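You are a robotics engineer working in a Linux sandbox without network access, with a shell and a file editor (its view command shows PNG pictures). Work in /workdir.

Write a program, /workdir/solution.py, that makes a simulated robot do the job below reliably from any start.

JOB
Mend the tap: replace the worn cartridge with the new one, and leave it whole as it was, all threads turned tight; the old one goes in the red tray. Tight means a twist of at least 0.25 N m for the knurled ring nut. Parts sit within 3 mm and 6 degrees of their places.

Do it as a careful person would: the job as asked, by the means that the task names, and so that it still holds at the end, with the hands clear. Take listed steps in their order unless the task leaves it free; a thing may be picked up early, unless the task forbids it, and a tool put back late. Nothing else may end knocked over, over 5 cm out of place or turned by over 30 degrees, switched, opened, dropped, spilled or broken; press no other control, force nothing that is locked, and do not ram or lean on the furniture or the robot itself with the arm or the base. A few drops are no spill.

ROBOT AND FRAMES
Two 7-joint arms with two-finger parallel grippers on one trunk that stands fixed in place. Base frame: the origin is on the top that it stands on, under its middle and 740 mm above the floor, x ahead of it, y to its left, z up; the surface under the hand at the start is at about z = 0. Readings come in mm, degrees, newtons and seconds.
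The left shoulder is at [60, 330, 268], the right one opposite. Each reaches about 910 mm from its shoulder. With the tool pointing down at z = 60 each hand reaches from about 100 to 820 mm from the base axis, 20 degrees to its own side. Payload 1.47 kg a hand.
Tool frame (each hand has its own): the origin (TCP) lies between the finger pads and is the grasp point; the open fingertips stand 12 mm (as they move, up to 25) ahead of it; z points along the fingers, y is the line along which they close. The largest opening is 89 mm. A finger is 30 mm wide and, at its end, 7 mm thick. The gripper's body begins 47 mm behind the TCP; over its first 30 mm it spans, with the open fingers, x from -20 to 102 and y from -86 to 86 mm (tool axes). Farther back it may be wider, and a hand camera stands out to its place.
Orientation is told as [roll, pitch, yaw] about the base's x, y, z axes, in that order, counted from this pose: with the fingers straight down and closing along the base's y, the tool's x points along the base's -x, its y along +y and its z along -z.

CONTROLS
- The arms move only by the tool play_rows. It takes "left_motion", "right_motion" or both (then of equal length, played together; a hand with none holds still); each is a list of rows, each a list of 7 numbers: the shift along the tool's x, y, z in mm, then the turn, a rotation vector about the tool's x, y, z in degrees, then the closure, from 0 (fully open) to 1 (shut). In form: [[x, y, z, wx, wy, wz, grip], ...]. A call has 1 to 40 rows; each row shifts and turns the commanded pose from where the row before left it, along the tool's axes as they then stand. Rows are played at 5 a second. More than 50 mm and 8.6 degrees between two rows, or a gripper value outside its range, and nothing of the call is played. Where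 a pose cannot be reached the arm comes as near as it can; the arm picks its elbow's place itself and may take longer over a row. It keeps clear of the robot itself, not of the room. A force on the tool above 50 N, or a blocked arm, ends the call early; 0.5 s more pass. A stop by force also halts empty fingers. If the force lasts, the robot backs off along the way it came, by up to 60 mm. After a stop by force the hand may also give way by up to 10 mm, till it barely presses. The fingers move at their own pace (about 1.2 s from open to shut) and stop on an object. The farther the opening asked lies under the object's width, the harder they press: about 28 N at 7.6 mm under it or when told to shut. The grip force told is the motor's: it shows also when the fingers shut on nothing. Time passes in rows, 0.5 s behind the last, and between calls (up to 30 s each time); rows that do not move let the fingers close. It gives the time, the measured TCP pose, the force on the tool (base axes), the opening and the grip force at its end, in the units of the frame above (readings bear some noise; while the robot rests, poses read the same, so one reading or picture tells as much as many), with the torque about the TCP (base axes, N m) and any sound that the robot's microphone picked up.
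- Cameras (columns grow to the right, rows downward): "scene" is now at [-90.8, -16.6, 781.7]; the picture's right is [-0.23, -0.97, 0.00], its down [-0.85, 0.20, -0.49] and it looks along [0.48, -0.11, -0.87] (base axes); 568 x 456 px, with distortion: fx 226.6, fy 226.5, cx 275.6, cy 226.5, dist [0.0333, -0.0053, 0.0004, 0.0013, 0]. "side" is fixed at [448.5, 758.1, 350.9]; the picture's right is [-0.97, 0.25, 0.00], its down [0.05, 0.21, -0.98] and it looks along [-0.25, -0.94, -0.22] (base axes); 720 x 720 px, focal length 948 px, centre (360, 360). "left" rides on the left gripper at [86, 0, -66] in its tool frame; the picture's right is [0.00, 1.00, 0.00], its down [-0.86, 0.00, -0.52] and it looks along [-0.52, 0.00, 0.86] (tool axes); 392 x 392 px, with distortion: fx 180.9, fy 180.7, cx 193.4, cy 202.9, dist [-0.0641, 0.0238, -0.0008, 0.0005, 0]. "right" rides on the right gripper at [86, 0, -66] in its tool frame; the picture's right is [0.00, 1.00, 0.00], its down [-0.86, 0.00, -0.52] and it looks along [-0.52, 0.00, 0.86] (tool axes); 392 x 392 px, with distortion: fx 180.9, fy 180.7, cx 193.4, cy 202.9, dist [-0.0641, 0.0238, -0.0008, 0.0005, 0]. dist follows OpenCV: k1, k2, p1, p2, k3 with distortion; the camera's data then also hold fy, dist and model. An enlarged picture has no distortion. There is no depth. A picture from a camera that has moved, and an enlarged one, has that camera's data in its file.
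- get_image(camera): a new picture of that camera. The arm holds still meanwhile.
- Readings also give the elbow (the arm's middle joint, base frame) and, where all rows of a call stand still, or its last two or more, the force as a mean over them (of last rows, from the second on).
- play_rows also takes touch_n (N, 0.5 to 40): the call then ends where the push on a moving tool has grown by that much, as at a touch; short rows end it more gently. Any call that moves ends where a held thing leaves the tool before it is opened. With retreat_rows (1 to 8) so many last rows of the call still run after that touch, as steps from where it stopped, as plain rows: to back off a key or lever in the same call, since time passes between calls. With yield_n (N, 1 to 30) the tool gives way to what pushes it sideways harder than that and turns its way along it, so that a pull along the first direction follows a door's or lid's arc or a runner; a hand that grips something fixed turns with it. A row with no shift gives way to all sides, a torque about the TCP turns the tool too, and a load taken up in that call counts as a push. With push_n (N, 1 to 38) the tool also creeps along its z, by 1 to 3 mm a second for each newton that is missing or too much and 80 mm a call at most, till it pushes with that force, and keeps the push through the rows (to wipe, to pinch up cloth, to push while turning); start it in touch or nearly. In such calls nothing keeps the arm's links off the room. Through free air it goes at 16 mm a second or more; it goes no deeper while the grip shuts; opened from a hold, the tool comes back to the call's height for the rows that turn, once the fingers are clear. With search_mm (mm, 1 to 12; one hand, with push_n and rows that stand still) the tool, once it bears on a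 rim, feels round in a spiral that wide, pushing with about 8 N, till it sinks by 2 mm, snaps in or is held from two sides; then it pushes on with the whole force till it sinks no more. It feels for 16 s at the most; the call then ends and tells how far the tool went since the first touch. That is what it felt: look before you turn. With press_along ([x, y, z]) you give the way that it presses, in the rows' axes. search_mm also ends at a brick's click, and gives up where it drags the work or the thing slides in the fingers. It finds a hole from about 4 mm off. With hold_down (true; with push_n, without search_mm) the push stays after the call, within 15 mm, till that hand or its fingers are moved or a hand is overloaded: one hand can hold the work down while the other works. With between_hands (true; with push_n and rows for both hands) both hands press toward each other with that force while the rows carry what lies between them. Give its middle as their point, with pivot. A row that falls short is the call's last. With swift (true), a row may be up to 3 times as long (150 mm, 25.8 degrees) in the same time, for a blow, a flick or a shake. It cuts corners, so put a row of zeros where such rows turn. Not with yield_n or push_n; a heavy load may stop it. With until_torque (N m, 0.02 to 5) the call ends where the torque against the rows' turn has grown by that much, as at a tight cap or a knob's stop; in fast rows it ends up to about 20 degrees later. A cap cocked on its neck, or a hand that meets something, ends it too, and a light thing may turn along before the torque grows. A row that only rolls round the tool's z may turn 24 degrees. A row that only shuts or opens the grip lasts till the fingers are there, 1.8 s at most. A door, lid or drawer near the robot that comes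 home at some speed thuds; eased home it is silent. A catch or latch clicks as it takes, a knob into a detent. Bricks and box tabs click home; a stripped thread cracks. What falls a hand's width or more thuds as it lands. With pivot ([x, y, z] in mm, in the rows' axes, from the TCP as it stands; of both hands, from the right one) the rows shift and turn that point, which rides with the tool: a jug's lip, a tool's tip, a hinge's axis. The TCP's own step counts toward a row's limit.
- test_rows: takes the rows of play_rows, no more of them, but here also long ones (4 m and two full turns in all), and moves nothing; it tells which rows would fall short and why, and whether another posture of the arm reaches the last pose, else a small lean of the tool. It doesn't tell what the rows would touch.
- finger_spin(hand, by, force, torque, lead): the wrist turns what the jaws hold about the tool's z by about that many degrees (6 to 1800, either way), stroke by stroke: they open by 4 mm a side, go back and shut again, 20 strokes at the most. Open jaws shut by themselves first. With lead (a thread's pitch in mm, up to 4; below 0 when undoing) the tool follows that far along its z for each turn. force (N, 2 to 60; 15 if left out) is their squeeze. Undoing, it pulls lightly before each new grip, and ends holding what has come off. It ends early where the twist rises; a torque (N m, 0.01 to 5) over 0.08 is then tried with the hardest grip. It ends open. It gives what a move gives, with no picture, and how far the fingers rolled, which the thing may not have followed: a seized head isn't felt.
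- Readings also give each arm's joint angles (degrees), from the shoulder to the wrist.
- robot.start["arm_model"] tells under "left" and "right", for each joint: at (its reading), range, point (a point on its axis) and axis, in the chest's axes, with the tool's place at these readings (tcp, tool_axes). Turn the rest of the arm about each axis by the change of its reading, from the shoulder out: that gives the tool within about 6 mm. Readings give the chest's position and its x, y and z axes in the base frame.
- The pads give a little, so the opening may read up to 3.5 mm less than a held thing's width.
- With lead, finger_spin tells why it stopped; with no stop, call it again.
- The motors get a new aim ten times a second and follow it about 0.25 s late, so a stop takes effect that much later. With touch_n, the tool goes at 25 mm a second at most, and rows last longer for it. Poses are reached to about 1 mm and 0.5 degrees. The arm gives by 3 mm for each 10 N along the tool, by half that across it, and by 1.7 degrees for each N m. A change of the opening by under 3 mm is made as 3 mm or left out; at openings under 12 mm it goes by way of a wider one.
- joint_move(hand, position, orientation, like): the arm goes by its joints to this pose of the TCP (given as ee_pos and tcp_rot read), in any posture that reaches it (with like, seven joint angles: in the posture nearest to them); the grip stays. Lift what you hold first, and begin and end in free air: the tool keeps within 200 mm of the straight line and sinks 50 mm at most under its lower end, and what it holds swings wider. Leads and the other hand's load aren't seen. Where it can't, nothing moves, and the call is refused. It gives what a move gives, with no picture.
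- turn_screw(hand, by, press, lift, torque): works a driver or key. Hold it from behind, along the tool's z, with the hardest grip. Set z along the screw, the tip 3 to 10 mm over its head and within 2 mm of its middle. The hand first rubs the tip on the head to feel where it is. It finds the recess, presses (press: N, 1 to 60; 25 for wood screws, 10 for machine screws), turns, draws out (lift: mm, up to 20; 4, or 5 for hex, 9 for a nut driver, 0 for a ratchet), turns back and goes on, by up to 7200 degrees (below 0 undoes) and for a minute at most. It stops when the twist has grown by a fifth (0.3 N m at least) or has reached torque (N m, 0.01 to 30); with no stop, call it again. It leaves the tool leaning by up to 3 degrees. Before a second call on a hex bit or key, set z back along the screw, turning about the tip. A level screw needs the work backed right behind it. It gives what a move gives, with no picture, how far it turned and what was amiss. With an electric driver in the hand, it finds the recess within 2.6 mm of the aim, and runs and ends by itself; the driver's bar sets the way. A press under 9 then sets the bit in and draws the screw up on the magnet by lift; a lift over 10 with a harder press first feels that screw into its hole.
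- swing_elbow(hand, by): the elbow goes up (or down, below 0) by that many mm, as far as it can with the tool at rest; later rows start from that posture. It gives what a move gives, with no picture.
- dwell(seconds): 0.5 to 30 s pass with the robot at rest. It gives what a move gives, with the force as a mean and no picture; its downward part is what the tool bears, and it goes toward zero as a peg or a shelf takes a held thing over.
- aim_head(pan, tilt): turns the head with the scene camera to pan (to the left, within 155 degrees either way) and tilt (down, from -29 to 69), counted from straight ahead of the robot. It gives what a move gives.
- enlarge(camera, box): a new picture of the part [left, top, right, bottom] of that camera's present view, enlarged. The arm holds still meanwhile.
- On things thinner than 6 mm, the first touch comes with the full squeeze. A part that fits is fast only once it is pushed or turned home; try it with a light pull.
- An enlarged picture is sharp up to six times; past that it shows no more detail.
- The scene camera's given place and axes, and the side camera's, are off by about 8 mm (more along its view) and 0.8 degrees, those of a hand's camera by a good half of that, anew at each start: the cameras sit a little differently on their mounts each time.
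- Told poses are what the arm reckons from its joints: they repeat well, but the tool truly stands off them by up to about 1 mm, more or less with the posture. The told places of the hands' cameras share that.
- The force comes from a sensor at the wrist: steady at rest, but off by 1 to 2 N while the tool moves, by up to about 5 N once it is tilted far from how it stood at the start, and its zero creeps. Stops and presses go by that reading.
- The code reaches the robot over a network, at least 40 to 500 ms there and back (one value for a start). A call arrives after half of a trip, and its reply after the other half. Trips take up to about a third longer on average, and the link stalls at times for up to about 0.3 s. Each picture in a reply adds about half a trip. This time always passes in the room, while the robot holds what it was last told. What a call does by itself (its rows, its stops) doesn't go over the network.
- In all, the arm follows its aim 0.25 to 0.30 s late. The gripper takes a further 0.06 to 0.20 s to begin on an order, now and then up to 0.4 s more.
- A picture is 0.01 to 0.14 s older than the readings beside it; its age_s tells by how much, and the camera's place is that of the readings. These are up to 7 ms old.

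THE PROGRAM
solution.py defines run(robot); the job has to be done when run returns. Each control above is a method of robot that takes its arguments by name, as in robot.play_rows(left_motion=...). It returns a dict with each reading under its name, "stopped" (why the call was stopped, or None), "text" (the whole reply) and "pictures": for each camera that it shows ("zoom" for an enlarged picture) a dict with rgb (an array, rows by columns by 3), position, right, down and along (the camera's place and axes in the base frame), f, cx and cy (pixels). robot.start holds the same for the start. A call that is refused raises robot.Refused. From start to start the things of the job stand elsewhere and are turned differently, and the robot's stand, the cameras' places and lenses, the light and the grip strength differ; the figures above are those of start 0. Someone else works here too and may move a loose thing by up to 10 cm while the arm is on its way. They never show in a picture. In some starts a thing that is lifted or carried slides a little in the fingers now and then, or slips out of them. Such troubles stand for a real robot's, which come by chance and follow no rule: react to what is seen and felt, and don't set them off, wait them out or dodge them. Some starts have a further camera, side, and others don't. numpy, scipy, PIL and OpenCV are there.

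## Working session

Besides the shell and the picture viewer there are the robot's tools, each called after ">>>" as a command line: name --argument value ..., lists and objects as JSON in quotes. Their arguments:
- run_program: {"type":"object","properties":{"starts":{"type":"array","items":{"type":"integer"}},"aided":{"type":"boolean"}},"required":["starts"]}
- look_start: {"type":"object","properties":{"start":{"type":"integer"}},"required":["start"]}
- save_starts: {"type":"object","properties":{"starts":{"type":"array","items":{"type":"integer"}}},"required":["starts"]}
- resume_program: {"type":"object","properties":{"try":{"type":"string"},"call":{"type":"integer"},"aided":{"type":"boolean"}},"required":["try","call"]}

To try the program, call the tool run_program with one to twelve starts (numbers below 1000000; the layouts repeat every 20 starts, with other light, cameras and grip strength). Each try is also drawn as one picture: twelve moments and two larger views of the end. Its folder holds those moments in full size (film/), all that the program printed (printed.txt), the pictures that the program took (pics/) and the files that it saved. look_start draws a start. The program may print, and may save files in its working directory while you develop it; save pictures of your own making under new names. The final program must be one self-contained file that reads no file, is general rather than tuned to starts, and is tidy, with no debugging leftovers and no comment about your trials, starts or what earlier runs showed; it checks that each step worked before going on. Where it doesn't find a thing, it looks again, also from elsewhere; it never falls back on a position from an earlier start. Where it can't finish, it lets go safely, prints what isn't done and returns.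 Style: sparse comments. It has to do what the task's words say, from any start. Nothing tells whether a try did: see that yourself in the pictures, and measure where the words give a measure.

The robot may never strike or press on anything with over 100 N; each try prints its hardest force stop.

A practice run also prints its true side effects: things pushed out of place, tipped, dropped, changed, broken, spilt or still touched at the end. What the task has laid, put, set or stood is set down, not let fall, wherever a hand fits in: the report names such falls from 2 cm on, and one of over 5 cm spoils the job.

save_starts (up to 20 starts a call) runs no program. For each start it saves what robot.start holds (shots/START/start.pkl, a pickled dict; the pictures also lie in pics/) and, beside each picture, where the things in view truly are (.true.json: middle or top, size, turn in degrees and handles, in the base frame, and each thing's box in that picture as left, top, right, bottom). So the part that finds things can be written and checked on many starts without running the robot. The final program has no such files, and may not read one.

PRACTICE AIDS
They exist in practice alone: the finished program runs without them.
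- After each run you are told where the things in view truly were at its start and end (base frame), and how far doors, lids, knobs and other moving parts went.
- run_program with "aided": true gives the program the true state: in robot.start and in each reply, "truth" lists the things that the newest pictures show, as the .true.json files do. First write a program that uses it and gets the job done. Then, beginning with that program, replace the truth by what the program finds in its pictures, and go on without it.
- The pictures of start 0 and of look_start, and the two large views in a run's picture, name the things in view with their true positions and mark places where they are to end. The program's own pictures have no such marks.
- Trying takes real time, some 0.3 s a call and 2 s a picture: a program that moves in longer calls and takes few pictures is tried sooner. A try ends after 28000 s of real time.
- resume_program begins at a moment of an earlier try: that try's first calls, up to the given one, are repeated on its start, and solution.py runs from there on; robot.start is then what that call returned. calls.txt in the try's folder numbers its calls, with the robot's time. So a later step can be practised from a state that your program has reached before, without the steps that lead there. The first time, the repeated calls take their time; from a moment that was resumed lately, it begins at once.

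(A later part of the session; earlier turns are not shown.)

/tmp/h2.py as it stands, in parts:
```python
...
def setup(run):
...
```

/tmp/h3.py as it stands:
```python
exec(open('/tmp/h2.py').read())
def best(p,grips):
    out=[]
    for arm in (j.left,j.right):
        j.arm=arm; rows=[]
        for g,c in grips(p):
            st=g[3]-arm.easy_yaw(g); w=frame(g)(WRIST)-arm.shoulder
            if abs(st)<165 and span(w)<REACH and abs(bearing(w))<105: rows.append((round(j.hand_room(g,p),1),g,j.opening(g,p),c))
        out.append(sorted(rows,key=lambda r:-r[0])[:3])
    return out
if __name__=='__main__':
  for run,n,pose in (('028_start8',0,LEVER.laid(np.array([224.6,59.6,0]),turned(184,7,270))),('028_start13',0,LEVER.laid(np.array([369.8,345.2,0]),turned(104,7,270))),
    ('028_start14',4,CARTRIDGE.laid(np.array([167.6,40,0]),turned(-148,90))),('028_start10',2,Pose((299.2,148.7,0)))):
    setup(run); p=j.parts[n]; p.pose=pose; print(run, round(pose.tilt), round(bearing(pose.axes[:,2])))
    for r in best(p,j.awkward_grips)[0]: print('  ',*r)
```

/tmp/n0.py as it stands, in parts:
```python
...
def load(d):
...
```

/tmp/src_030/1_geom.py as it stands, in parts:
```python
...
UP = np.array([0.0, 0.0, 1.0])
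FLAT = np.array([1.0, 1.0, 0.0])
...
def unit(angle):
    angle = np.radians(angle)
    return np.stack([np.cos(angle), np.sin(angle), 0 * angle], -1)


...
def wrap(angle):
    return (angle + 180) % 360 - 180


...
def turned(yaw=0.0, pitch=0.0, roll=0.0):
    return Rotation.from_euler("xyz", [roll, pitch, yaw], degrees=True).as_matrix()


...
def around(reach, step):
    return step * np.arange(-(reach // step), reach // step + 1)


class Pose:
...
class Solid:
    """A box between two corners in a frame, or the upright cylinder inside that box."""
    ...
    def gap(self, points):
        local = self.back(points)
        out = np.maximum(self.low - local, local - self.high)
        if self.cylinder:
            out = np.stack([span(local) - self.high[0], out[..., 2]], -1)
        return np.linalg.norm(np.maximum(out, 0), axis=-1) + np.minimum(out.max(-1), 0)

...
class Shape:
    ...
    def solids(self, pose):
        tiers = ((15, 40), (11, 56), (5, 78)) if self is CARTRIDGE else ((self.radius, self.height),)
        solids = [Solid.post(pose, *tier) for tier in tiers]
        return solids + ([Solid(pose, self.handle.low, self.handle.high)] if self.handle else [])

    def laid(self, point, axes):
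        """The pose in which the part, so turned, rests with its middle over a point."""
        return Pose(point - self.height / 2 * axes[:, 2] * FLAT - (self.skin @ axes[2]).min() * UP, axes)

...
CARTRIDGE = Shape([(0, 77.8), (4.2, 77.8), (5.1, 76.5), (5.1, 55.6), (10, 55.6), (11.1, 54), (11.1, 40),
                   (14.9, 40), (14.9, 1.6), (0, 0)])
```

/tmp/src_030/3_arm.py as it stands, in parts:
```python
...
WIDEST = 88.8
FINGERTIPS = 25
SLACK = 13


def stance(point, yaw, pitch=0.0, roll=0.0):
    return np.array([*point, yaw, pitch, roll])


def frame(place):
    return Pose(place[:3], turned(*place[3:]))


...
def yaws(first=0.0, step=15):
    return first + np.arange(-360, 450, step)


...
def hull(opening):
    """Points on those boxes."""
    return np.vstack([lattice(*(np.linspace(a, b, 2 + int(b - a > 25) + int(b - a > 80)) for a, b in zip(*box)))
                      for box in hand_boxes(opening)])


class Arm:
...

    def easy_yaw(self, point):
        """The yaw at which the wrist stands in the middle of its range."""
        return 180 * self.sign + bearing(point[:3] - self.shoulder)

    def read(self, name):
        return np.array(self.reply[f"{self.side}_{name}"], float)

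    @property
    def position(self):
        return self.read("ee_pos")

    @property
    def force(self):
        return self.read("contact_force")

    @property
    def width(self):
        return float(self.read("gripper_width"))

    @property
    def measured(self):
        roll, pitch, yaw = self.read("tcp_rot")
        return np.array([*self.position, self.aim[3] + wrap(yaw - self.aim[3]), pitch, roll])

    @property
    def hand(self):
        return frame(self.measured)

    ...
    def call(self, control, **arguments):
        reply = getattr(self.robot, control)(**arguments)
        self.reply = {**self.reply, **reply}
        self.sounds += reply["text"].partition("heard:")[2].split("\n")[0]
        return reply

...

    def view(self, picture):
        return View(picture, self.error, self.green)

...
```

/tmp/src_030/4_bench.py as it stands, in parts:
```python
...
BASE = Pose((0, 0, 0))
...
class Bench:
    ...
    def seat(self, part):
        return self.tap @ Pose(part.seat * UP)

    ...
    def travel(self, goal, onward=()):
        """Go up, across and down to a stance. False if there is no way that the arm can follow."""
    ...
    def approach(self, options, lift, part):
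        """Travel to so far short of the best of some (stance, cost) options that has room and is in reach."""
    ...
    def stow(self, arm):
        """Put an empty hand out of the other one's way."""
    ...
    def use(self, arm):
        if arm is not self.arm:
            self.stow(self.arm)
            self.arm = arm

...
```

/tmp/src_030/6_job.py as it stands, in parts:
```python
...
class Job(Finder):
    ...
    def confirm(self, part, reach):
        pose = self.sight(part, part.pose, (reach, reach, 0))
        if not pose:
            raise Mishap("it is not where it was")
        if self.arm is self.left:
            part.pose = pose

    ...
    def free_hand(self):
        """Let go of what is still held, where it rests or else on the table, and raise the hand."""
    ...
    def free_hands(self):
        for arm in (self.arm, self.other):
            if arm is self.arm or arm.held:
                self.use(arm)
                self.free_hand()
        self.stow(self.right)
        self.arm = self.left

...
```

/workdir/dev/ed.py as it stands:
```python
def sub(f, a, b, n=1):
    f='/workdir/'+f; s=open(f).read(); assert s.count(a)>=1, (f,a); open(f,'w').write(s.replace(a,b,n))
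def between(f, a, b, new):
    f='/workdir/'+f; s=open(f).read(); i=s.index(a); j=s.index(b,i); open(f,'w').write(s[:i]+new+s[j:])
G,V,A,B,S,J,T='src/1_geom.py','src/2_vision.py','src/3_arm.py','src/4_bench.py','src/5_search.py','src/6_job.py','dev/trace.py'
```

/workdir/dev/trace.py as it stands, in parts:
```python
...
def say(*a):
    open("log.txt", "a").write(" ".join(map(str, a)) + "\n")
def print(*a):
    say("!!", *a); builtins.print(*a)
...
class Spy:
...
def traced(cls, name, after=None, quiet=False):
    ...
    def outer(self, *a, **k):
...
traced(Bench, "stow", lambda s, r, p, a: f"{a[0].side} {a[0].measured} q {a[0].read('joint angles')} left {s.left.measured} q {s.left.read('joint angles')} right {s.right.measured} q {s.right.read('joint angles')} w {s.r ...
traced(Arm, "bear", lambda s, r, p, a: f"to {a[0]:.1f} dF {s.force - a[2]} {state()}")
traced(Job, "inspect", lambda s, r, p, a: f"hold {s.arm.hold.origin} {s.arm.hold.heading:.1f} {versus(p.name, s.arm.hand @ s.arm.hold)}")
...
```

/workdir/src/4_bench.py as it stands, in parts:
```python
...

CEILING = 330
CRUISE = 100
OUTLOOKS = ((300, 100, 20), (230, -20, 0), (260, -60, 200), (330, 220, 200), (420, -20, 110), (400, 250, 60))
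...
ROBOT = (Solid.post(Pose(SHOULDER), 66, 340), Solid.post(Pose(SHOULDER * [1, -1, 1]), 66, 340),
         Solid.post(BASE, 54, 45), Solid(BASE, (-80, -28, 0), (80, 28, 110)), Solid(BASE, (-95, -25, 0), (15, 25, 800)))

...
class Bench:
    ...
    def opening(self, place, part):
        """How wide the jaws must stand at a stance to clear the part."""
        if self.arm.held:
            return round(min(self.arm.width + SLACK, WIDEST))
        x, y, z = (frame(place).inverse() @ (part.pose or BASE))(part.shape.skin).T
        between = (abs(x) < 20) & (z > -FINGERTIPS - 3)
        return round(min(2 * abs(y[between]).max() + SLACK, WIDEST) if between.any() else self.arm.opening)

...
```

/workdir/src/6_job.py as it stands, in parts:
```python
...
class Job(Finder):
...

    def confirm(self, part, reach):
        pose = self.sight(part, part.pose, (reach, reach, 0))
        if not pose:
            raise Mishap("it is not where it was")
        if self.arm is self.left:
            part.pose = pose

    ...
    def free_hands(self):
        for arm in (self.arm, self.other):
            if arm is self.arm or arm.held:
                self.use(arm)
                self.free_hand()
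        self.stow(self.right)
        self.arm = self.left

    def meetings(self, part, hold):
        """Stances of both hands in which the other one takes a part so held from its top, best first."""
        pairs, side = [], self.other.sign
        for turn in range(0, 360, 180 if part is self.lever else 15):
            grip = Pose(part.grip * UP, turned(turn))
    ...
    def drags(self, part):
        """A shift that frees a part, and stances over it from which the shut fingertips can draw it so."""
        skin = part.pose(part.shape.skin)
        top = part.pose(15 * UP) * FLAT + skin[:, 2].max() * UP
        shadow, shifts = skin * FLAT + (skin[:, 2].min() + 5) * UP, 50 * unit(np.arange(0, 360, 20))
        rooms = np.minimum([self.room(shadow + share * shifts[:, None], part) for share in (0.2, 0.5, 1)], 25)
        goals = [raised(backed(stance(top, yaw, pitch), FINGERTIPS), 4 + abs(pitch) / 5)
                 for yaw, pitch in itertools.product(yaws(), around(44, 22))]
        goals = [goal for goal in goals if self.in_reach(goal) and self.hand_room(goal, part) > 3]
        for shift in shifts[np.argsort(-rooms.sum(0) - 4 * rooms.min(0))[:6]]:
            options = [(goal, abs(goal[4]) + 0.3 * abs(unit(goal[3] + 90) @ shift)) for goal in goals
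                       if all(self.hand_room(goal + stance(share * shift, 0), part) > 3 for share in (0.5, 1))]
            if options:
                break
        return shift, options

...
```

```bash
cd /workdir && grep -n "DROP new" runs/030_start15/log.txt; awk '/DROP new/{f=1} f' runs/030_start15/log.txt | head -40 | cut -c1-300 | grep -v "stow"; echo; awk '/DROP worn/{f=1} f' runs/030_start10/log.txt | head -24 | cut -c1-250 | grep -v "stow"
```

```text
88:#### DROP new cartridge transfer:new/mount:new/approach #255 t=389 at l [150.3  98.2 195.3 239.2  -0.2  -0.1] F=[-0.6  0.1  0.1] w=0.0
#### DROP new cartridge transfer:new/mount:new/approach #255 t=389 at l [150.3  98.2 195.3 239.2  -0.2  -0.1] F=[-0.6  0.1  0.1] w=0.0
    approach RAISED Mishap('the held thing left the tool') #255 t=389 at l [150.3  98.2 195.3 239.2  -0.2  -0.1] F=[-0.6  0.1  0.1] w=0.0 []
!! new cartridge: the held thing left the tool
      release new cartridge #257 t=394 at l [150.3  98.2 195.2 239.2  -0.2  -0.1] F=[-0.8  0.3  0. ] w=40.3 
    free_hands  #260 t=394 at l [150.2  98.2 205.8 239.2  -0.2  -0.1] F=[-0.7  0.4  0.1] w=40.3 
        approach new cartridge [170.  149.7 230.  120.    0.    0. ] strain -1 room 107 q [ 68.6 -56.8  -7.5 158.5  -6.4  78.2   5.9] 
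      left_on_tap new cartridge False [0.24] False {'name': 'new cartridge', 'centre': [99.0, -7.0, 16.0], 'size': [30.0, 33.0, 78.0], 'yaw': -49.0, 'tilt': 90, 'foot_top_z': [-5.0, 38.0]} 
      approach new cartridge [150.4  98.8 200.  120.    0.    0. ] strain 9 room 59 q [ 72.5 -45.6  -3.4 158.7  -2.7  67.   11.4] 
        approach new cartridge [149.7  96.9 200.   30.    0.    0. ] strain -81 room 49 q [ 89.2 -47.2 -17.8 158.  -14.   68.5 -67.9] 
      identify new cartridge at [149.7  96.9  11.5] [[0.3, 0.33]] -> 0.00  
      approach new cartridge [116.  80. 200.  90.   0.   0.] strain -13 room 51 q [ 76.9 -43.    0.4 157.4   0.2  65.9 -12.8] 
        approach new cartridge [110.8  93.4 200.  180.    0.    0. ] strain 78 room 49 q [ 62.3 -48.4  13.7 159.2  10.9  68.9  67.3] 
      identify new cartridge at [110.8  93.4   4.4] [[0.23, 0.27]] -> 0.00  
      approach new cartridge [136.  60. 200. 120.   0.   0.] strain 14 room 62 q [ 73.8 -36.9   0.5 153.8   0.2  63.4  14.1] 
        approach new cartridge [154.4  54.  200.  210.    0.    0. ] strain 101 room 70 q [ 53.4 -35.7  16.1 152.1  10.6  63.1  91.5] 
      identify new cartridge at [154.4  54.    0. ] [[0.2, 0.24]] -> 0.00  
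      approach new cartridge [124.  20. 200.  90.   0.   0.] strain -12 room 46 q [ 80.4 -28.6  -1.8 148.5  -1.2  60.4 -10.5] 
        approach new cartridge [116.5   6.5 200.  180.    0.    0. ] strain 80 room 52 q [ 63.5 -27.1  15.4 146.5   7.9  60.   73.1] 
      identify new cartridge at [116.5   6.5   0. ] [[0.55, 0.55]] -> 0.53 (array([100.8,  -7.3,  16.8]), 87, 41) TILTED [99.0, -7.0, 16.0] 90 yaw -49.0 z [-5.0, 38.0] 
    search new cartridge {'name': 'new cartridge', 'centre': [99.0, -7.0, 16.0], 'size': [30.0, 33.0, 78.0], 'yaw': -49.0, 'tilt': 90, 'foot_top_z': [-5.0, 38.0]} [66s]
        approach RAISED NoRoom('the hand has no room') #303 t=454 at l [116.3   6.4 199.9 179.8   0.1  -0.1] F=[-0.7  0.2  0.2] w=40.3 []
        approach RAISED NoRoom('the hand has no room') #308 t=396 at r [ 470.5 -355.   329.8  -40.     0.     0. ] F=[ 0.1  0.  -0.1] w=0.0 []
        approach RAISED NoRoom('the hand has no room') #311 t=472 at l [289.8 399.9 331.2 179.8   0.2   0. ] F=[-0.5  0.3  0.2] w=0.0 []
        approach RAISED NoRoom('the hand has no room') #315 t=475 at r [ 470.5 -355.   329.7  -40.     0.     0. ] F=[0.2 0.3 0.1] w=0.0 []
    retrieve RAISED NoRoom('no hand can get at it') #315 t=475 at r [ 470.5 -355.   329.7  -40.     0.     0. ] F=[0.2 0.3 0.1] w=0.0 []
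!! new cartridge: no hand can get at it
    free_hands  #319 t=474 at l [289.9 399.9 331.3 179.8   0.2   0. ] F=[-0.7  0.4  0.2] w=0.0 
      approach new cartridge [100.8  -7.3 200.   90.    0.    0. ] strain -7 room 36 q [ 61.6 -25.   19.9 144.4   9.7  59.9 -15. ] 
        approach new cartridge [105.5  -6.4 200.  180.    0.    0. ] strain 82 room 40 q [ 55.4 -25.9  24.9 144.3  12.3  60.3  71.8] 
      identify new cartridge at [105.5  -6.4   0. ] [[0.5, 0.6]] -> 0.53 (array([100.3,  -7.5,  16.3]), 93, 42) TILTED [99.0, -7.0, 16.0] 90 yaw -49.0 z [-5.0, 38.0] 
    search new cartridge {'name': 'new cartridge', 'centre': [99.0, -7.0, 16.0], 'size': [30.0, 33.0, 78.0], 'yaw': -49.0, 'tilt': 90, 'foot_top_z': [-5.0, 38.0]} 
        approach RAISED NoRoom('the hand has no room') #330 t=493 at l [105.4  -6.3 199.8 179.9  -0.1  -0.3] F=[-0.5  0.4  0.2] w=0.0 []
        approach RAISED NoRoom('the hand has no room') #335 t=480 at r [ 470.5 -355.   329.7  -40.     0.     0. ] F=[0. 0. 0.] w=0.0 []

#### DROP worn cartridge transfer:worn/scrap:worn #229 t=379 at l [163.2 -12.  165.7 136.9   0.1   0.1] F=[ 0.8 -0.4  0.9] w=0.0
  scrap RAISED Mishap('the held thing left the tool') #229 t=379 at l [163.2 -12.  165.7 136.9   0.1   0.1] F=[ 0.8 -0.4  0.9] w=0.0 []
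!! worn cartridge: the held thing left the tool
      release worn cartridge #231 t=383 at l [163.2 -12.  165.6 136.9   0.1   0.1] F=[ 0.7 -0.3  0.9] w=40.4 
    free_hands  #234 t=385 at l [163.3 -11.8 205.  136.9   0.2   0.1] F=[ 0.9 -0.4  0.6] w=40.4 
      approach worn cartridge [163.4 -12.2 200.  120.    0.    0. ] strain 13 room 80 q [ 44.5 -22.5  26.6 141.6  11.6  59.2   3.3] 
        approach worn cartridge [173.8 -15.7 200.   30.    0.    0. ] strain -78 room 64 q [ 57.4 -18.9  13.4 140.3   5.   58.5 -82.2] 
      identify worn cartridge at [173.8 -15.7   4. ] [[0.43, 0.53]] -> 0.43 (array([184.5,  -0.6,  18.9]), 93, -114) TILTED [185.0, -2.0, 19.0] 90 yaw 155.0 z [1.0, 37.0] 
    search worn cartridge {'name': 'worn cartridge', 'centre': [185.0, -2.0, 19.0], 'size': [30.0, 33.0, 78.0], 'yaw': 155.0, 'tilt': 90, 'foot_top_z': [1.0, 37.0]} 
        approach RAISED NoRoom('the hand has no room') #243 t=395 at l [174.5 -15.8 199.9  30.2  -0.1   0.2] F=[ 0.7 -0.1  0.8] w=40.4 []
        approach RAISED NoRoom('the hand has no room') #247 t=386 at r [ 469.8 -304.1  330.3  -40.    -0.2    0. ] F=[0.1 0.4 0.2] w=0.0 []
        approach worn cartridge [194.3  21.2  64.5 195.    0.    0. ] strain 81 room 15 q [ 58.7 -16.7   7.8 152.7   3.3  43.9  78.8] 
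      drag worn cartridge #259 t=430 at l [147.2   5.1 118.9 195.1   0.3   0.2] F=[ 0.8 -0.5  0.5] w=0.0 [18s]
    retrieve worn cartridge #259 t=430 at l [147.2   5.1 118.9 195.1   0.3   0.2] F=[ 0.8 -0.5  0.5] w=0.0 [28s]
    free_hands  #263 t=435 at l [148.4   4.9 204.7 195.2   0.3   0.2] F=[ 0.9 -0.3  0.6] w=0.0 
      approach worn cartridge [137.6 -17.7 200.   90.    0.    0. ] strain -13 room 73 q [ 78.1 -19.9  -0.8 141.7  -0.2  58.5 -12.8] 
        approach worn cartridge [142.4 -19.5 200.  180.    0.    0. ] strain 77 room 77 q [ 64.6 -19.8  11.1 141.3   4.9  58.3  72. ] 
      identify worn cartridge at [142.4 -19.5   3.8] [[0.45, 0.49]] -> 0.41 (array([140.4, -18.9,  21.7]), 110, -118) TILTED [140.0, -20.0, 19.0] 90 yaw 155.0 z [0.0, 38.0] 
    search worn cartridge {'name': 'worn cartridge', 'centre': [140.0, -20.0, 19.0], 'size': [30.0, 33.0, 78.0], 'yaw': 155.0, 'tilt': 90, 'foot_top_z': [0.0, 38.0]} [15s]
        approach RAISED NoRoom('the hand has no room') #272 t=447 at l [143.2 -20.  200.  179.6  -0.4   0.1] F=[ 0.7 -0.4  0.6] w=0.0 []
```

```bash
cd /workdir && awk '/DROP/{f=1} f' runs/030_start14/log.txt | grep -v "stow\|approach" | head -14 | cut -c1-200; python3 - <<'E'
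import pickle,cv2,numpy as np
L=pickle.load(open('/workdir/runs/030_start15/log.pkl','rb'))
r=[x for x in L if x['tag'].endswith('identify')][-2:]
cv2.imwrite('/tmp/n1.png',np.hstack([x['pic']['rgb'] for x in r])[...,::-1])
E
```

```text
!! ring nut: the held thing left the tool
   #166 play_rows ['heard: thud, thud']
      release ring nut #167 t=252 at l [283.6  66.5 196.4 181.2  -0.3  -0.2] F=[-0.2  0.2 -0.1] w=63.4 
    free_hands  #170 t=253 at l [283.5  66.3 206.5 181.2  -0.2  -0.2] F=[-0.1 -0.2  0.1] w=63.4 
      identify ring nut at [276.7  73.4   3.2] [[0.45, 0.64]] -> 0.12  
      identify ring nut at [334.6  73.7   0. ] [[0.5, 0.55]] -> 0.15  
      identify ring nut at [364.1  42.9   0. ] [[0.5, 0.56]] -> 0.38 (array([360.3,  53. ,  19.6]), 90, -133) TILTED [419.0, -370.0, -717.0] 90 yaw -128.0 z [-744.0, -691.0] 
      identify ring nut at [271.2 121.6   9.7] [[0.52, 0.51]] -> 0.30  
      identify ring nut at [230.9  82.    8.2] [[0.47, 0.53]] -> 0.38 (array([225.6,  88. ,  37.2]), 90, 91) TILTED [419.0, -370.0, -717.0] 90 yaw -128.0 z [-744.0, -691.0] 
      identify ring nut at [248.5   0.1   0. ] [[0.29, 0.31]] -> 0.00  
      identify ring nut at [396. 134.   0.] [[0.31, 0.56]] -> 0.05  
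      identify ring nut at [211.6 -21.5   0. ] [[0.4, 0.43]] -> 0.30  
      identify ring nut at [271.8 168.2   9.5] [[0.42, 0.54]] -> 0.35 (array([271.4, 134.9,  41.1]), 82, 180) TILTED [419.0, -370.0, -717.0] 90 yaw -128.0 z [-744.0, -691.0] 
      identify ring nut at [188.2  94.8  11. ] [[0.37, 0.57]] -> 0.28  
```

View /tmp/n1.png

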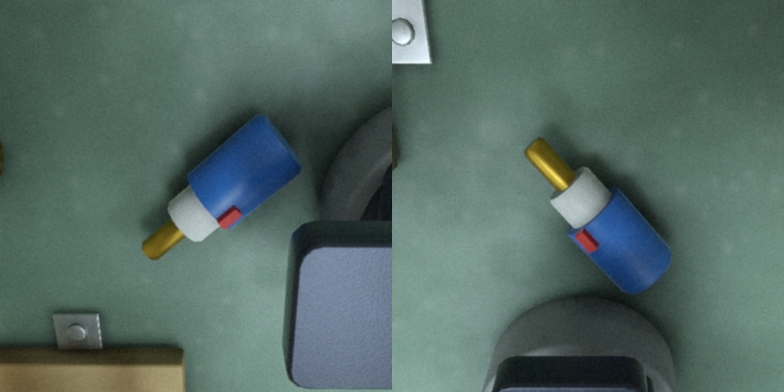

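```bash
cd /workdir && cat > /tmp/h5.py <<'E'
exec(open('/tmp/h3.py').read().split("if __name__")[0])
L=setup('030_start15'); p=j.new; p.pose=CARTRIDGE.laid(np.array([100.5,-7.3,0]),turned(41,90))
print(j.tap.origin,j.tray.origin,[(q.name,q.pose.origin) for q in j.parts if q.pose])
for arm,rs in zip((j.left,j.right),best(p,j.awkward_grips)):
  for r in rs:
    j.arm=arm; g=r[1]; hand=frame(g); op=r[2]
    print('  ',*r,[(i,round(float(s.gap(hand(hull(op))).min()),1),hull(op)[s.gap(hand(hull(op))).argmin()]) for i,s in enumerate(j.solids(p)) if s.gap(hand(hull(op))).min()<6])
E
python3 /tmp/h5.py; awk '/DROP new/{f=1} f' runs/030_start15/log.txt | grep test_rows | head -5 | cut -c1-250; python3 - <<'E'
import pickle,cv2,numpy as np
L=pickle.load(open('/workdir/runs/030_start15/log.pkl','rb'))
r=[x for x in L if x['kind']=='get_image'][-12:][::4]
cv2.imwrite('/tmp/n1.png',np.hstack([x['pic']['rgb'] for x in r])[...,::-1]); print([x['aim'] for x in r])
E
```

```text
[170.  149.7   0. ] [ 164. -161.    0.] [('lever', array([289.5,  -0.3,   0. ])), ('dome', array([ 314., -100.,    0.])), ('ring nut', array([215., -24.,   0.])), ('worn cartridge', array([ 163.1, -167. ,    4. ])), ('new cartridge', array([ 71.1, -32.8,  14.9]))]
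   1.7 [121.   10.5  30.3 221.  -22.    0. ] 43 142 [(3, 1.7, array([ 15. , -33.5, -24. ]))]
   -6.0 [121.   10.5  27.  221.    0.    0. ] 35 120 [(3, -4.7, array([ 38., -50.,  77.]))]
   -6.3 [100.5  -7.3  27.  -49.    0.    0. ] 89 30 [(2, 2.5, array([-15. , -68.5,   2. ])), (3, -6.3, array([-20., -45.,  47.]))]
   1.7 [ 121.    10.5   30.3 -139.   -22.     0. ] 43 142 [(3, 1.7, array([ 15. , -33.5, -24. ]))]
   -6.0 [ 121.    10.5   27.  -139.     0.     0. ] 35 120 [(3, -4.7, array([ 38., -50.,  77.]))]
   -6.3 [ 100.5   -7.3   27.  -229.     0.     0. ] 89 30 [(2, 2.5, array([15. , 68.5,  2. ])), (3, -6.3, array([20., 45., 47.]))]
[array([ 2.161e+02, -2.390e+01,  1.143e+02,  2.337e+02,  1.000e-01,
       -2.000e-01]), array([ 1.361e+02,  5.960e+01,  2.007e+02,  1.200e+02, -3.000e-01,
       -2.000e-01]), array([ 1.012e+02, -7.900e+00,  2.001e+02,  8.990e+01, -1.000e-01,
       -2.000e-01])]
```

```bash
cd /workdir && cat > /tmp/e8.py <<'E'
exec(open('/workdir/dev/ed.py').read())
sub(B, 'return round(min(self.arm.width + SLACK, WIDEST))', 'return min(round(self.arm.width + SLACK), WIDEST)')
sub(B, 'return round(min(2 * abs(y[between]).max() + SLACK, WIDEST) if between.any() else self.arm.opening)',
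       'return min(round(2 * abs(y[between]).max() + SLACK), WIDEST) if between.any() else self.arm.opening')
sub(B, 'Solid(BASE, (-80, -28, 0), (80, 28, 110))', 'Solid(BASE, (-80, -28, 40), (80, 28, 110))')
sub(J, '''    def confirm(self, part, reach):
        pose =''', '''    def confirm(self, part, reach):
        """Look whether a standing part is where it should be. One view does not tell that of a fallen one."""
        if part.pose.tilt > 5:
            return
        pose =''')
sub(J, '''        top = part.pose(15 * UP) * FLAT + skin[:, 2].max() * UP
        shadow, shifts = skin * FLAT + (skin[:, 2].min() + 5) * UP, 50 * unit(np.arange(0, 360, 20))
''', '''        tops = part.pose(np.outer((15, 47) if part.shape is CARTRIDGE else 12, UP)) * FLAT + skin[:, 2].max() * UP
        shadow = skin * FLAT + (skin[:, 2].min() + 5) * UP
        shifts = np.vstack([length * unit(np.arange(0, 360, 20)) for length in (50, 25)])
''')
sub(J, '''                 for yaw, pitch in itertools.product(yaws(), around(44, 22))]
''', '''                 for top, yaw, pitch in itertools.product(tops, yaws(step=30), around(44, 22))]
''')
sub(J, '''np.argsort(-rooms.sum(0) - 4 * rooms.min(0))[:6]]''', '''np.argsort(-rooms.sum(0) - 4 * rooms.min(0) - rooms[-1])[:12]]''')
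sub(A, '''    def view(self, picture):''', '''    @property
    def twisted(self):
        """Whether the shoulder or the wrist has turned over, as it may in a hand-over."""
        joints = self.read("joint angles")
        return max(abs(joints[2]), abs(joints[4])) > 100 or joints[5] < 0

    def untwist(self):
        yaw = self.easy_yaw(self.aim)
        self.call("joint_move", hand=self.side, position=list(self.aim[:3]), orientation=[0, 0, wrap(yaw)], like=POSTURE)
        self.aim = stance(self.aim[:3], yaw)
        self.aim = self.measured

    def view(self, picture):''')
sub(A, '''SLACK = 13
''', '''SLACK = 13
POSTURE = [40, -25, 0, 120, 0, 85, 0]
''')
sub(J, '''                self.free_hand()
        self.stow(self.right)
''', '''                self.free_hand()
        for arm in (self.right, self.left):
            if arm.twisted:
                self.use(arm)
                self.approach([(stance((330, 130 * arm.sign, 450), yaw), 0) for yaw in yaws()], 0, self.nut)
                arm.untwist()
        self.stow(self.right)
''')
sub(T, 'traced(Arm, "bear"', '''traced(Arm, "untwist", lambda s, r, p, a: f"{s.side} {s.measured} q {s.read('joint angles')}")
traced(Arm, "bear"''')
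E
python3 /tmp/e8.py; python3 /tmp/h5.py | head -4; grep -n "" runs/030_start13/calls.txt | sed -n '128,134p'; grep -n "" runs/030_start15/calls.txt | sed -n '300,304p'; grep -n "" runs/030_start10/calls.txt | sed -n '240,244p'
export OMP_NUM_THREADS=1 OPENBLAS_NUM_THREADS=1; time (timeout 560 python3 /tmp/mc.py 0 > /tmp/mc0.out 2>&1 & timeout 560 python3 /tmp/mc.py 1 > /tmp/mc1.out 2>&1; wait); head -qn1 /tmp/mc0.out /tmp/mc1.out
```

```text
[170.  149.7   0. ] [ 164. -161.    0.] [('lever', array([289.5,  -0.3,   0. ])), ('dome', array([ 314., -100.,    0.])), ('ring nut', array([215., -24.,   0.])), ('worn cartridge', array([ 163.1, -167. ,    4. ])), ('new cartridge', array([ 71.1, -32.8,  14.9]))]
   6.6 [121.   10.5  30.3 221.  -22.    0. ] 43 142 []
   -3.3 [100.5  -7.3  30.3 131.  -22.    0. ] 88.8 152 [(2, -3.3, array([ 15. ,  56.4, -24. ])), (3, 2.2, array([15. , 44.4,  2. ]))]
   -6.0 [121.   10.5  27.  221.    0.    0. ] 35 120 [(3, -4.7, array([ 38., -50.,  77.]))]
128:128 212.4 s play_rows
129:129 214.4 s play_rows
130:130 216.6 s swing_elbow
131:131 217.7 s play_rows
132:132 218.9 s play_rows
133:133 219.6 s test_rows
134:134 221.4 s play_rows
300:300 450.2 s test_rows
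301:301 453.2 s play_rows
302:302 454.2 s play_rows
303:303 454.3 s enlarge
304:304 458.5 s test_rows
240:240 390.3 s test_rows
241:241 393.5 s play_rows
242:242 394.6 s play_rows
243:243 394.9 s enlarge
244:244 399.4 s test_rows
Counter({'pickl': 103, 'dragl': 24, 'handy': 15, None: 6, 'pickr': 2})
Counter({'pickl': 90, 'dragl': 38, 'handy': 15, None: 6, 'dragr': 1})
real	1m45.766s
user	3m15.854s
sys	0m0.284s
```

```bash
cd /workdir && ls dev; cat > dev/twist.py <<'E'

def _run(robot):
    job = Job(robot)
    job.tap, job.tray = Pose((270, 100, 0), turned(180)), Pose((188, -111, 0), turned(-136))
    job.leaflet = Solid(Pose((425, 218, 0), turned(4, 27)), (0, -225, -100), (200, 225, 305))
    job.dome.pose = job.seat(job.dome)
    for arm, yaw in ((job.left, 180), (job.right, -40)):
        arm.aim[3] = yaw; arm.aim = arm.measured
        say(arm.side, arm.aim, arm.read("joint angles"), arm.twisted)
    job.free_hands()
    for arm in (job.left, job.right): say(arm.side, arm.aim, arm.read("joint angles"), arm.twisted)
    job.approach([(stance(job.tap(230 * UP), yaw), 0) for yaw in yaws()], 0, job.dome)
E
./mk dev/trace.py dev/twist.py
```

```text
a1.py
a2.py
a3.py
calib.py
drop.py
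e1.py
e2.py
e3.py
e4.py
e5.py
e6.py
e7.py
e8.py
e9.py
ed.py
feas.py
flip.py
lib.py
off.py
tools.py
trace.py
world.py
```

>>> resume_program --try "030_start13" --call 132 --aided true

```text
start 13: the program ran to its end; ended at 227 s after 7 calls; force stops 0; side effects: none; picture: runs/031_start13/film.png
truly, at the start (base frame, mm): new cartridge middle [346.0, -12.0, 39.0], turned -111.0 degrees; chrome dome middle [270.0, 100.0, 122.0], turned -90.0 degrees; mixer lever middle [236.0, 100.0, 158.0], turned -90.0 degrees; scrap top [188.0, -111.0, 4.0], turned -136.0 degrees; leaflet middle [495.0, 218.0, 133.0], turned -86.0 degrees; red tray middle [188.0, -111.0, 13.0], turned -136.0 degrees
truly, at the end (base frame, mm): new cartridge middle [346.0, -12.0, 39.0], turned -111.0 degrees; chrome dome middle [270.0, 100.0, 122.0], turned -90.0 degrees; mixer lever middle [270.0, 275.0, 14.0], turned -142.0 degrees; worn cartridge middle [269.0, 100.0, 121.0], turned -90.0 degrees; scrap top [188.0, -111.0, 4.0], turned -136.0 degrees; leaflet middle [495.0, 218.0, 133.0], turned -86.0 degrees
```

```bash
cd /workdir && cut -c1-330 runs/031_start13/log.txt | grep -v "^    \^\|^    ~" | tail -22
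```

```text
  approach RAISED Mishap('stopped in row 7 (right hand): the arm was blocked (hand on something outside); the commanded pose is now the measured one') #7 t=227 at r [ 468.6 -405.4  395.3  -39.6    0.3   -0.5] F=[-0.1  0.  -0.2] w=54.8 []
!!EXC Traceback (most recent call last):
  File "solution.py", line 1512, in run
    try: _run(Spy(robot))
         ~~~~^^^^^^^^^^^^
  File "solution.py", line 1524, in _run
    job.free_hands()
  File "solution.py", line 1480, in outer
    r = inner(self, *a, **k)
  File "solution.py", line 1242, in free_hands
    self.approach([(stance((330, 130 * arm.sign, 450), yaw), 0) for yaw in yaws()], 0, self.nut)
  File "solution.py", line 1480, in outer
    r = inner(self, *a, **k)
  File "solution.py", line 715, in approach
    if self.travel(backed(goal, lift), [goal]):
       ~~~~~~~~~~~^^^^^^^^^^^^^^^^^^^^^^^^^^^^
  File "solution.py", line 688, in travel
    arm.move(place, step=self.pace)
  File "solution.py", line 486, in move
    raise Mishap(reply["stopped"])
<run_path>.Mishap: stopped in row 7 (right hand): the arm was blocked (hand on something outside); the commanded pose is now the measured one
```

```bash
cd /workdir && head -8 runs/031_start13/log.txt | cut -c1-330; ls runs/031_start13 runs/031_start13/film | head -30
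```

```text
left [290.5 399.  329.9 179.9  -0.3   0.2] [  39.1  -23.9  -38.3  118.   165.5  -81.8 -174.6] True
right [ 470.4 -405.1  330.   -39.6    0.    -0.2] [-165.3   13.   157.9  112.8   -5.1   79.5 -146.3] True
  stow  left [289.8 400.3 329.9 179.9  -0.3   0.2] q [  40.1  -24.5  -38.9  118.1  164.9  -82.  -174. ] left [289.8 400.3 329.9 179.9  -0.3   0.2] q [  40.1  -24.5  -38.9  118.1  164.9  -82.  -174. ] right [ 470.4 -405.1  330.   -39.6    0.    -0.2] q [-165.3   13.   157.9  112.8   -5.1   79.5 -146.3] w 54.8 
   #7 play_rows ['the right wrist leant on something, up to 23 N', 'stopped in row 7 (right hand): the arm was blocked (hand on something outside); the commanded pose is now the measured one']
  approach RAISED Mishap('stopped in row 7 (right hand): the arm was blocked (hand on something outside); the commanded pose is now the measured one') #7 t=227 at r [ 468.6 -405.4  395.3  -39.6    0.3   -0.5] F=[-0.1  0.  -0.2] w=54.8 []
!!EXC Traceback (most recent call last):
  File "solution.py", line 1512, in run
    try: _run(Spy(robot))
runs/031_start13:
calls.txt
film
film.png
log.pkl
log.txt
printed.txt
solution.py

runs/031_start13/film:
00_0s.png
01_18s.png
02_31s.png
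03_48s.png
04_66s.png
05_82s.png
06_93s.png
07_120s.png
08_142s.png
09_169s.png
10_195s.png
11_227s.png
```

View /workdir/runs/031_start13/film.png

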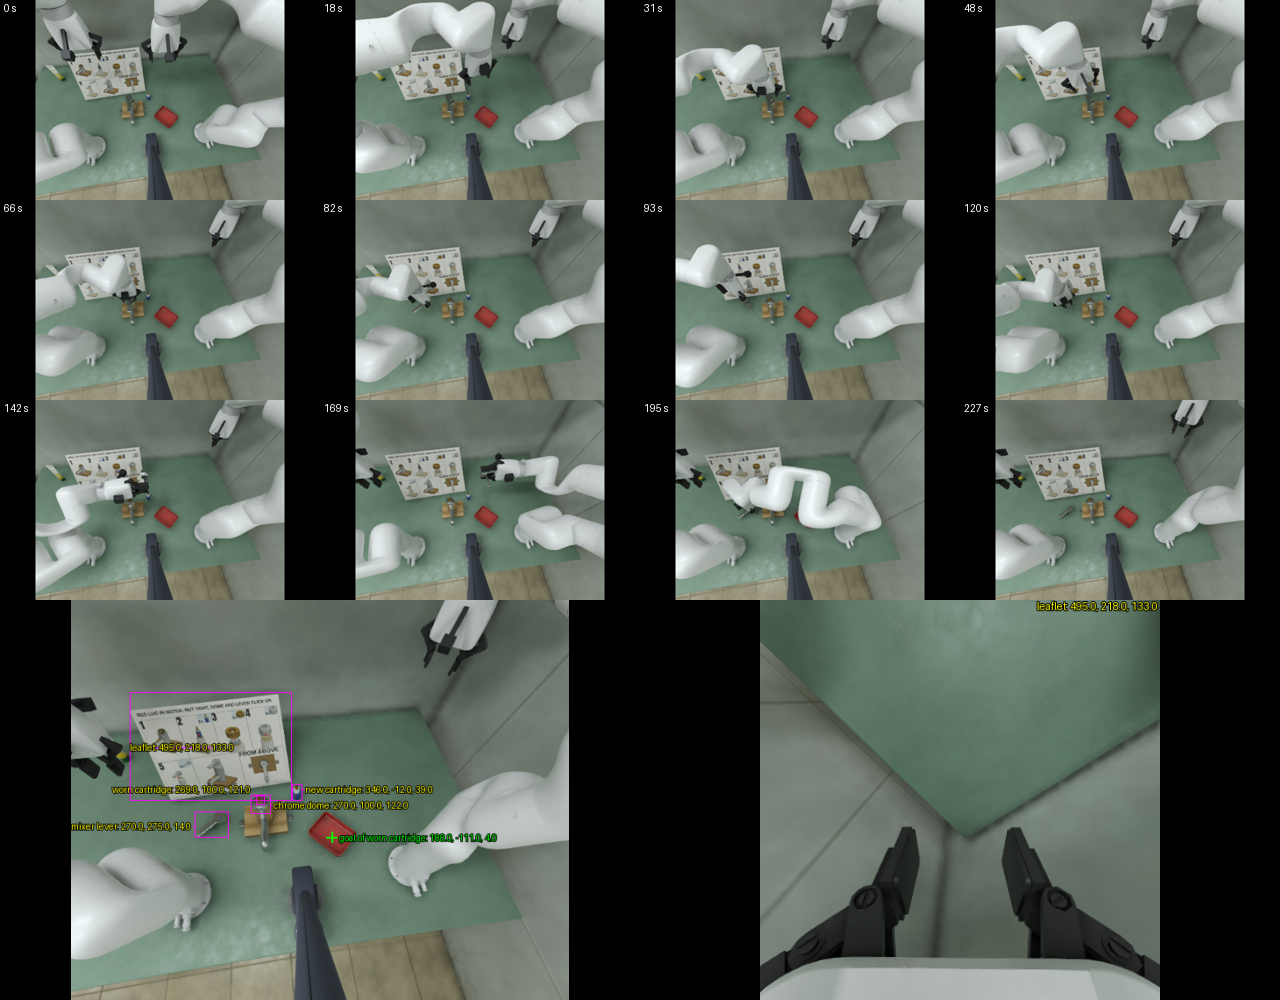

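```bash
cd /workdir && cat > solution.py <<'E'
import pickle
def run(robot):
    out=[]
    for pan,tilt in ((0,0),(-45,0),(45,0)):
        robot.aim_head(pan=pan,tilt=tilt)
        out.append(robot.get_image(camera="scene")["pictures"]["scene"])
    pickle.dump(out,open("up.pkl","wb"))
E
```

```text
(no output)
```

>>> resume_program --try "030_start13" --call 132 --aided true

```text
start 13: the program ran to its end; ended at 226 s after 6 calls; force stops 0; side effects: none; picture: runs/032_start13/film.png
truly, at the start (base frame, mm): new cartridge middle [346.0, -12.0, 39.0], turned -111.0 degrees; chrome dome middle [270.0, 100.0, 122.0], turned -90.0 degrees; mixer lever middle [236.0, 100.0, 158.0], turned -90.0 degrees; scrap top [188.0, -111.0, 4.0], turned -136.0 degrees; leaflet middle [495.0, 218.0, 133.0], turned -86.0 degrees; red tray middle [188.0, -111.0, 13.0], turned -136.0 degrees
truly, at the end (base frame, mm): new cartridge middle [346.0, -12.0, 39.0], turned -111.0 degrees; chrome dome middle [270.0, 100.0, 122.0], turned -90.0 degrees; mixer lever middle [270.0, 275.0, 14.0], turned -142.0 degrees; worn cartridge middle [269.0, 100.0, 121.0], turned -90.0 degrees; scrap top [188.0, -111.0, 4.0], turned -136.0 degrees; leaflet middle [495.0, 218.0, 133.0], turned -86.0 degrees
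```

```bash
cd /workdir && ./mk && python3 - <<'E'
import pickle,cv2,numpy as np
P=pickle.load(open('/workdir/runs/032_start13/up.pkl','rb'))
cv2.imwrite('/tmp/n1.png',np.hstack([P[i]['rgb'] for i in (2,0,1)])[...,::-1])
for p in P: print({k:np.round(v,2) for k,v in p.items() if k in('position','right','down','along','f','cx','cy')})
E
```

```text
{'position': array([-5.950e+01, -2.000e-01,  8.819e+02]), 'right': array([-0., -1.,  0.]), 'down': array([-0.,  0., -1.]), 'along': array([ 1., -0., -0.]), 'f': np.float64(283.4), 'cx': np.float64(275.6), 'cy': np.float64(226.5)}
{'position': array([-89. , -71.2, 881.9]), 'right': array([-0.71, -0.71,  0.  ]), 'down': array([-0.,  0., -1.]), 'along': array([ 0.71, -0.71, -0.  ]), 'f': np.float64(283.4), 'cx': np.float64(275.6), 'cy': np.float64(226.5)}
{'position': array([-88.8,  70.9, 881.9]), 'right': array([ 0.71, -0.71,  0.  ]), 'down': array([-0., -0., -1.]), 'along': array([ 0.71,  0.71, -0.  ]), 'f': np.float64(283.4), 'cx': np.float64(275.6), 'cy': np.float64(226.5)}
```

View /tmp/n1.png

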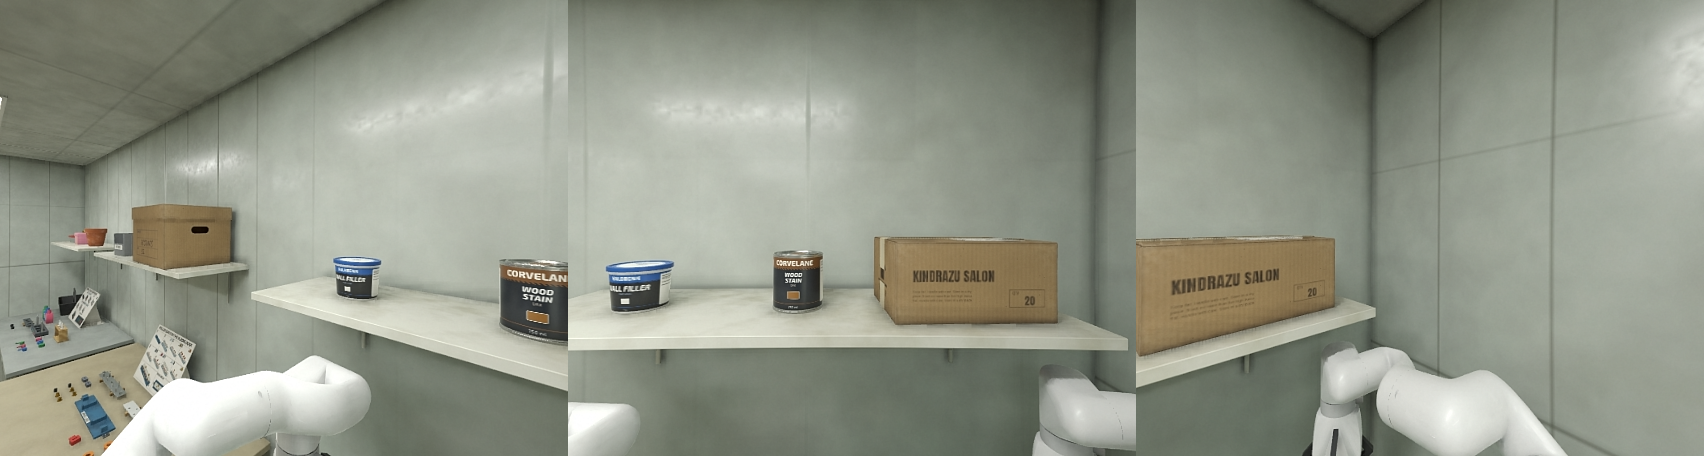

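```bash
cd /workdir && cat > /tmp/e9.py <<'E'
exec(open('/workdir/dev/ed.py').read())
sub(J, 'stance((330, 130 * arm.sign, 450), yaw)', 'stance((190, -20 * arm.sign, 270), yaw)')
sub(B, 'CEILING = 330\n', 'CEILING = 330  # keeps the wrist under the wall shelf\n')
E
python3 /tmp/e9.py; ./mk dev/trace.py dev/twist.py
```

```text
(no output)
```

>>> resume_program --try "030_start13" --call 132 --aided true

```text
start 13: the program ran to its end; ended at 304 s after 234 calls; force stops 0; side effects: none; picture: runs/033_start13/film.png
truly, at the start (base frame, mm): new cartridge middle [346.0, -12.0, 39.0], turned -111.0 degrees; chrome dome middle [270.0, 100.0, 122.0], turned -90.0 degrees; mixer lever middle [236.0, 100.0, 158.0], turned -90.0 degrees; scrap top [188.0, -111.0, 4.0], turned -136.0 degrees; leaflet middle [495.0, 218.0, 133.0], turned -86.0 degrees; red tray middle [188.0, -111.0, 13.0], turned -136.0 degrees
truly, at the end (base frame, mm): new cartridge middle [346.0, -12.0, 39.0], turned -111.0 degrees; chrome dome middle [270.0, 100.0, 122.0], turned -90.0 degrees; mixer lever middle [270.0, 275.0, 14.0], turned -142.0 degrees; worn cartridge middle [269.0, 100.0, 121.0], turned -90.0 degrees; scrap top [188.0, -111.0, 4.0], turned -136.0 degrees; leaflet middle [495.0, 218.0, 133.0], turned -86.0 degrees
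```

```bash
cd /workdir && cut -c1-330 runs/033_start13/log.txt | grep -v "^    \^\|^    ~\|stow" | tail -22; cat runs/033_start13/calls.txt | tail -32 | tr '\n' ';'
```

```text
   #230 test_rows ['left hand would fall short: row 5, 6, 7 (row 5: joint 1 at its end (1 is at the shoulder); short by 33.0 mm and 7.0 degrees; anoth']
   #231 test_rows ['left hand would fall short: row 8, 9, 10 (row 8: joint 1 at its end (1 is at the shoulder); short by 33.0 mm and 0.0 degrees; anot']
   #232 test_rows ['left hand would fall short: row 5, 6, 7, 8, 9, 10 (row 5: joint 1 at its end (1 is at the shoulder); short by 33.0 mm and 0.0 degr']
   #233 test_rows ['left hand would fall short: row 8, 9, 10 (row 8: joint 1 at its end (1 is at the shoulder); short by 32.0 mm and 0.0 degrees; anot']
   #234 test_rows ['left hand would fall short: row 8, 9, 10 (row 8: joint 1 at its end (1 is at the shoulder); short by 32.0 mm and 0.0 degrees; anot']
  approach RAISED NoRoom('the hand has no room') #234 t=225 at l [289.8 400.3 329.9 179.9  -0.3   0.2] F=[-0.7 -0.5  0.4] w=42.2 []
!!EXC Traceback (most recent call last):
  File "solution.py", line 1512, in run
    try: _run(Spy(robot))
         ~~~~^^^^^^^^^^^^
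  File "solution.py", line 1524, in _run
    job.free_hands()
  File "solution.py", line 1480, in outer
    r = inner(self, *a, **k)
  File "solution.py", line 1242, in free_hands
    self.approach([(stance((190, -20 * arm.sign, 270), yaw), 0) for yaw in yaws()], 0, self.nut)
  File "solution.py", line 1480, in outer
    r = inner(self, *a, **k)
  File "solution.py", line 717, in approach
    raise NoRoom("the hand has no room")
<run_path>.NoRoom: the hand has no room

335 296.9 s test_rows;336 297.2 s test_rows;337 297.4 s test_rows;338 297.7 s test_rows;339 297.9 s test_rows;340 298.1 s test_rows;341 298.3 s test_rows;342 298.5 s test_rows;343 298.8 s test_rows;344 299.0 s test_rows;345 299.3 s test_rows;346 299.5 s test_rows;347 299.7 s test_rows;348 300.0 s test_rows;349 300.2 s test_rows;350 300.4 s test_rows;351 300.7 s test_rows;352 301.0 s test_rows;353 301.3 s test_rows;354 301.6 s test_rows;355 301.9 s test_rows;356 302.1 s test_rows;357 302.3 s test_rows;358 302.5 s test_rows;359 302.8 s test_rows;360 303.0 s test_rows;361 303.2 s test_rows;362 303.4 s test_rows;363 303.7 s test_rows;364 303.9 s test_rows;365 304.1 s test_rows;366 304.4 s test_rows;
```

```bash
cd /workdir && grep -v test_rows runs/033_start13/log.txt | cut -c1-230 | head -9; cat > /tmp/e10.py <<'E'
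exec(open('/workdir/dev/ed.py').read())
between(A, '    def untwist(self):', '    def view(', '''    def untwist(self, point):
        self.aim = stance(point, self.easy_yaw(point))
        try:
            self.call("joint_move", hand=self.side, position=list(point), orientation=[0, 0, wrap(self.aim[3])], like=POSTURE)
        finally:
            self.aim = self.measured

''')
between(J, '        for arm in (self.right, self.left):\n            if arm.twisted', '        self.stow(self.right)', '''        for arm in (self.right, self.left):
            if arm.twisted:
                self.use(arm)
                point = np.array([190.0, 0.0, 300.0])
                if not self.travel(stance(point, arm.easy_yaw(point))):
                    self.stow(arm)
                arm.untwist(point)
''')
E
python3 /tmp/e10.py; ./mk dev/trace.py dev/twist.py
```

```text
left [290.5 399.  329.9 179.9  -0.3   0.2] [  39.1  -23.9  -38.3  118.   165.5  -81.8 -174.6] True
right [ 470.4 -405.1  330.   -39.6    0.    -0.2] [-165.3   13.   157.9  112.8   -5.1   79.5 -146.3] True
  stow  left [289.8 400.3 329.9 179.9  -0.3   0.2] q [  40.1  -24.5  -38.9  118.1  164.9  -82.  -174. ] left [289.8 400.3 329.9 179.9  -0.3   0.2] q [  40.1  -24.5  -38.9  118.1  164.9  -82.  -174. ] right [ 470.4 -405.1  330.   -
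  approach ring nut [ 190.   20.  270. -105.    0.    0.] strain 5 room 104 q [-76.2  23.  150.6 129.4 -12.2  71.3   5.6] 
  untwist  right [ 190.1   19.6  269.8 -110.5    0.1    0.2] q [ 54.9 -20.7  12.9 130.1   4.6  70.1  -4. ] 
  stow  right [ 470.5 -404.   329.6  -40.2    0.2   -0.5] q [  39.9  -16.8  -43.   112.3  -11.8   80.8 -139.7] left [289.8 400.3 329.9 179.9  -0.3   0.2] q [  40.1  -24.5  -38.9  118.1  164.9  -82.  -174. ] right [ 470.5 -404.   3
  approach RAISED NoRoom('the hand has no room') #234 t=225 at l [289.8 400.3 329.9 179.9  -0.3   0.2] F=[-0.7 -0.5  0.4] w=42.2 []
!!EXC Traceback (most recent call last):
  File "solution.py", line 1512, in run
```

>>> resume_program --try "030_start13" --call 132 --aided true

```text
start 13: the program ran to its end; ended at 266 s after 34 calls; force stops 0; side effects: none; picture: runs/034_start13/film.png
truly, at the start (base frame, mm): new cartridge middle [346.0, -12.0, 39.0], turned -111.0 degrees; chrome dome middle [270.0, 100.0, 122.0], turned -90.0 degrees; mixer lever middle [236.0, 100.0, 158.0], turned -90.0 degrees; scrap top [188.0, -111.0, 4.0], turned -136.0 degrees; leaflet middle [495.0, 218.0, 133.0], turned -86.0 degrees; red tray middle [188.0, -111.0, 13.0], turned -136.0 degrees
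truly, at the end (base frame, mm): new cartridge middle [346.0, -12.0, 39.0], turned -111.0 degrees; chrome dome middle [270.0, 100.0, 122.0], turned -90.0 degrees; mixer lever middle [270.0, 275.0, 14.0], turned -142.0 degrees; worn cartridge middle [269.0, 100.0, 121.0], turned -90.0 degrees; scrap top [188.0, -111.0, 4.0], turned -136.0 degrees; leaflet middle [495.0, 218.0, 133.0], turned -86.0 degrees; red tray middle [188.0, -111.0, 13.0], turned -136.0 degrees
```

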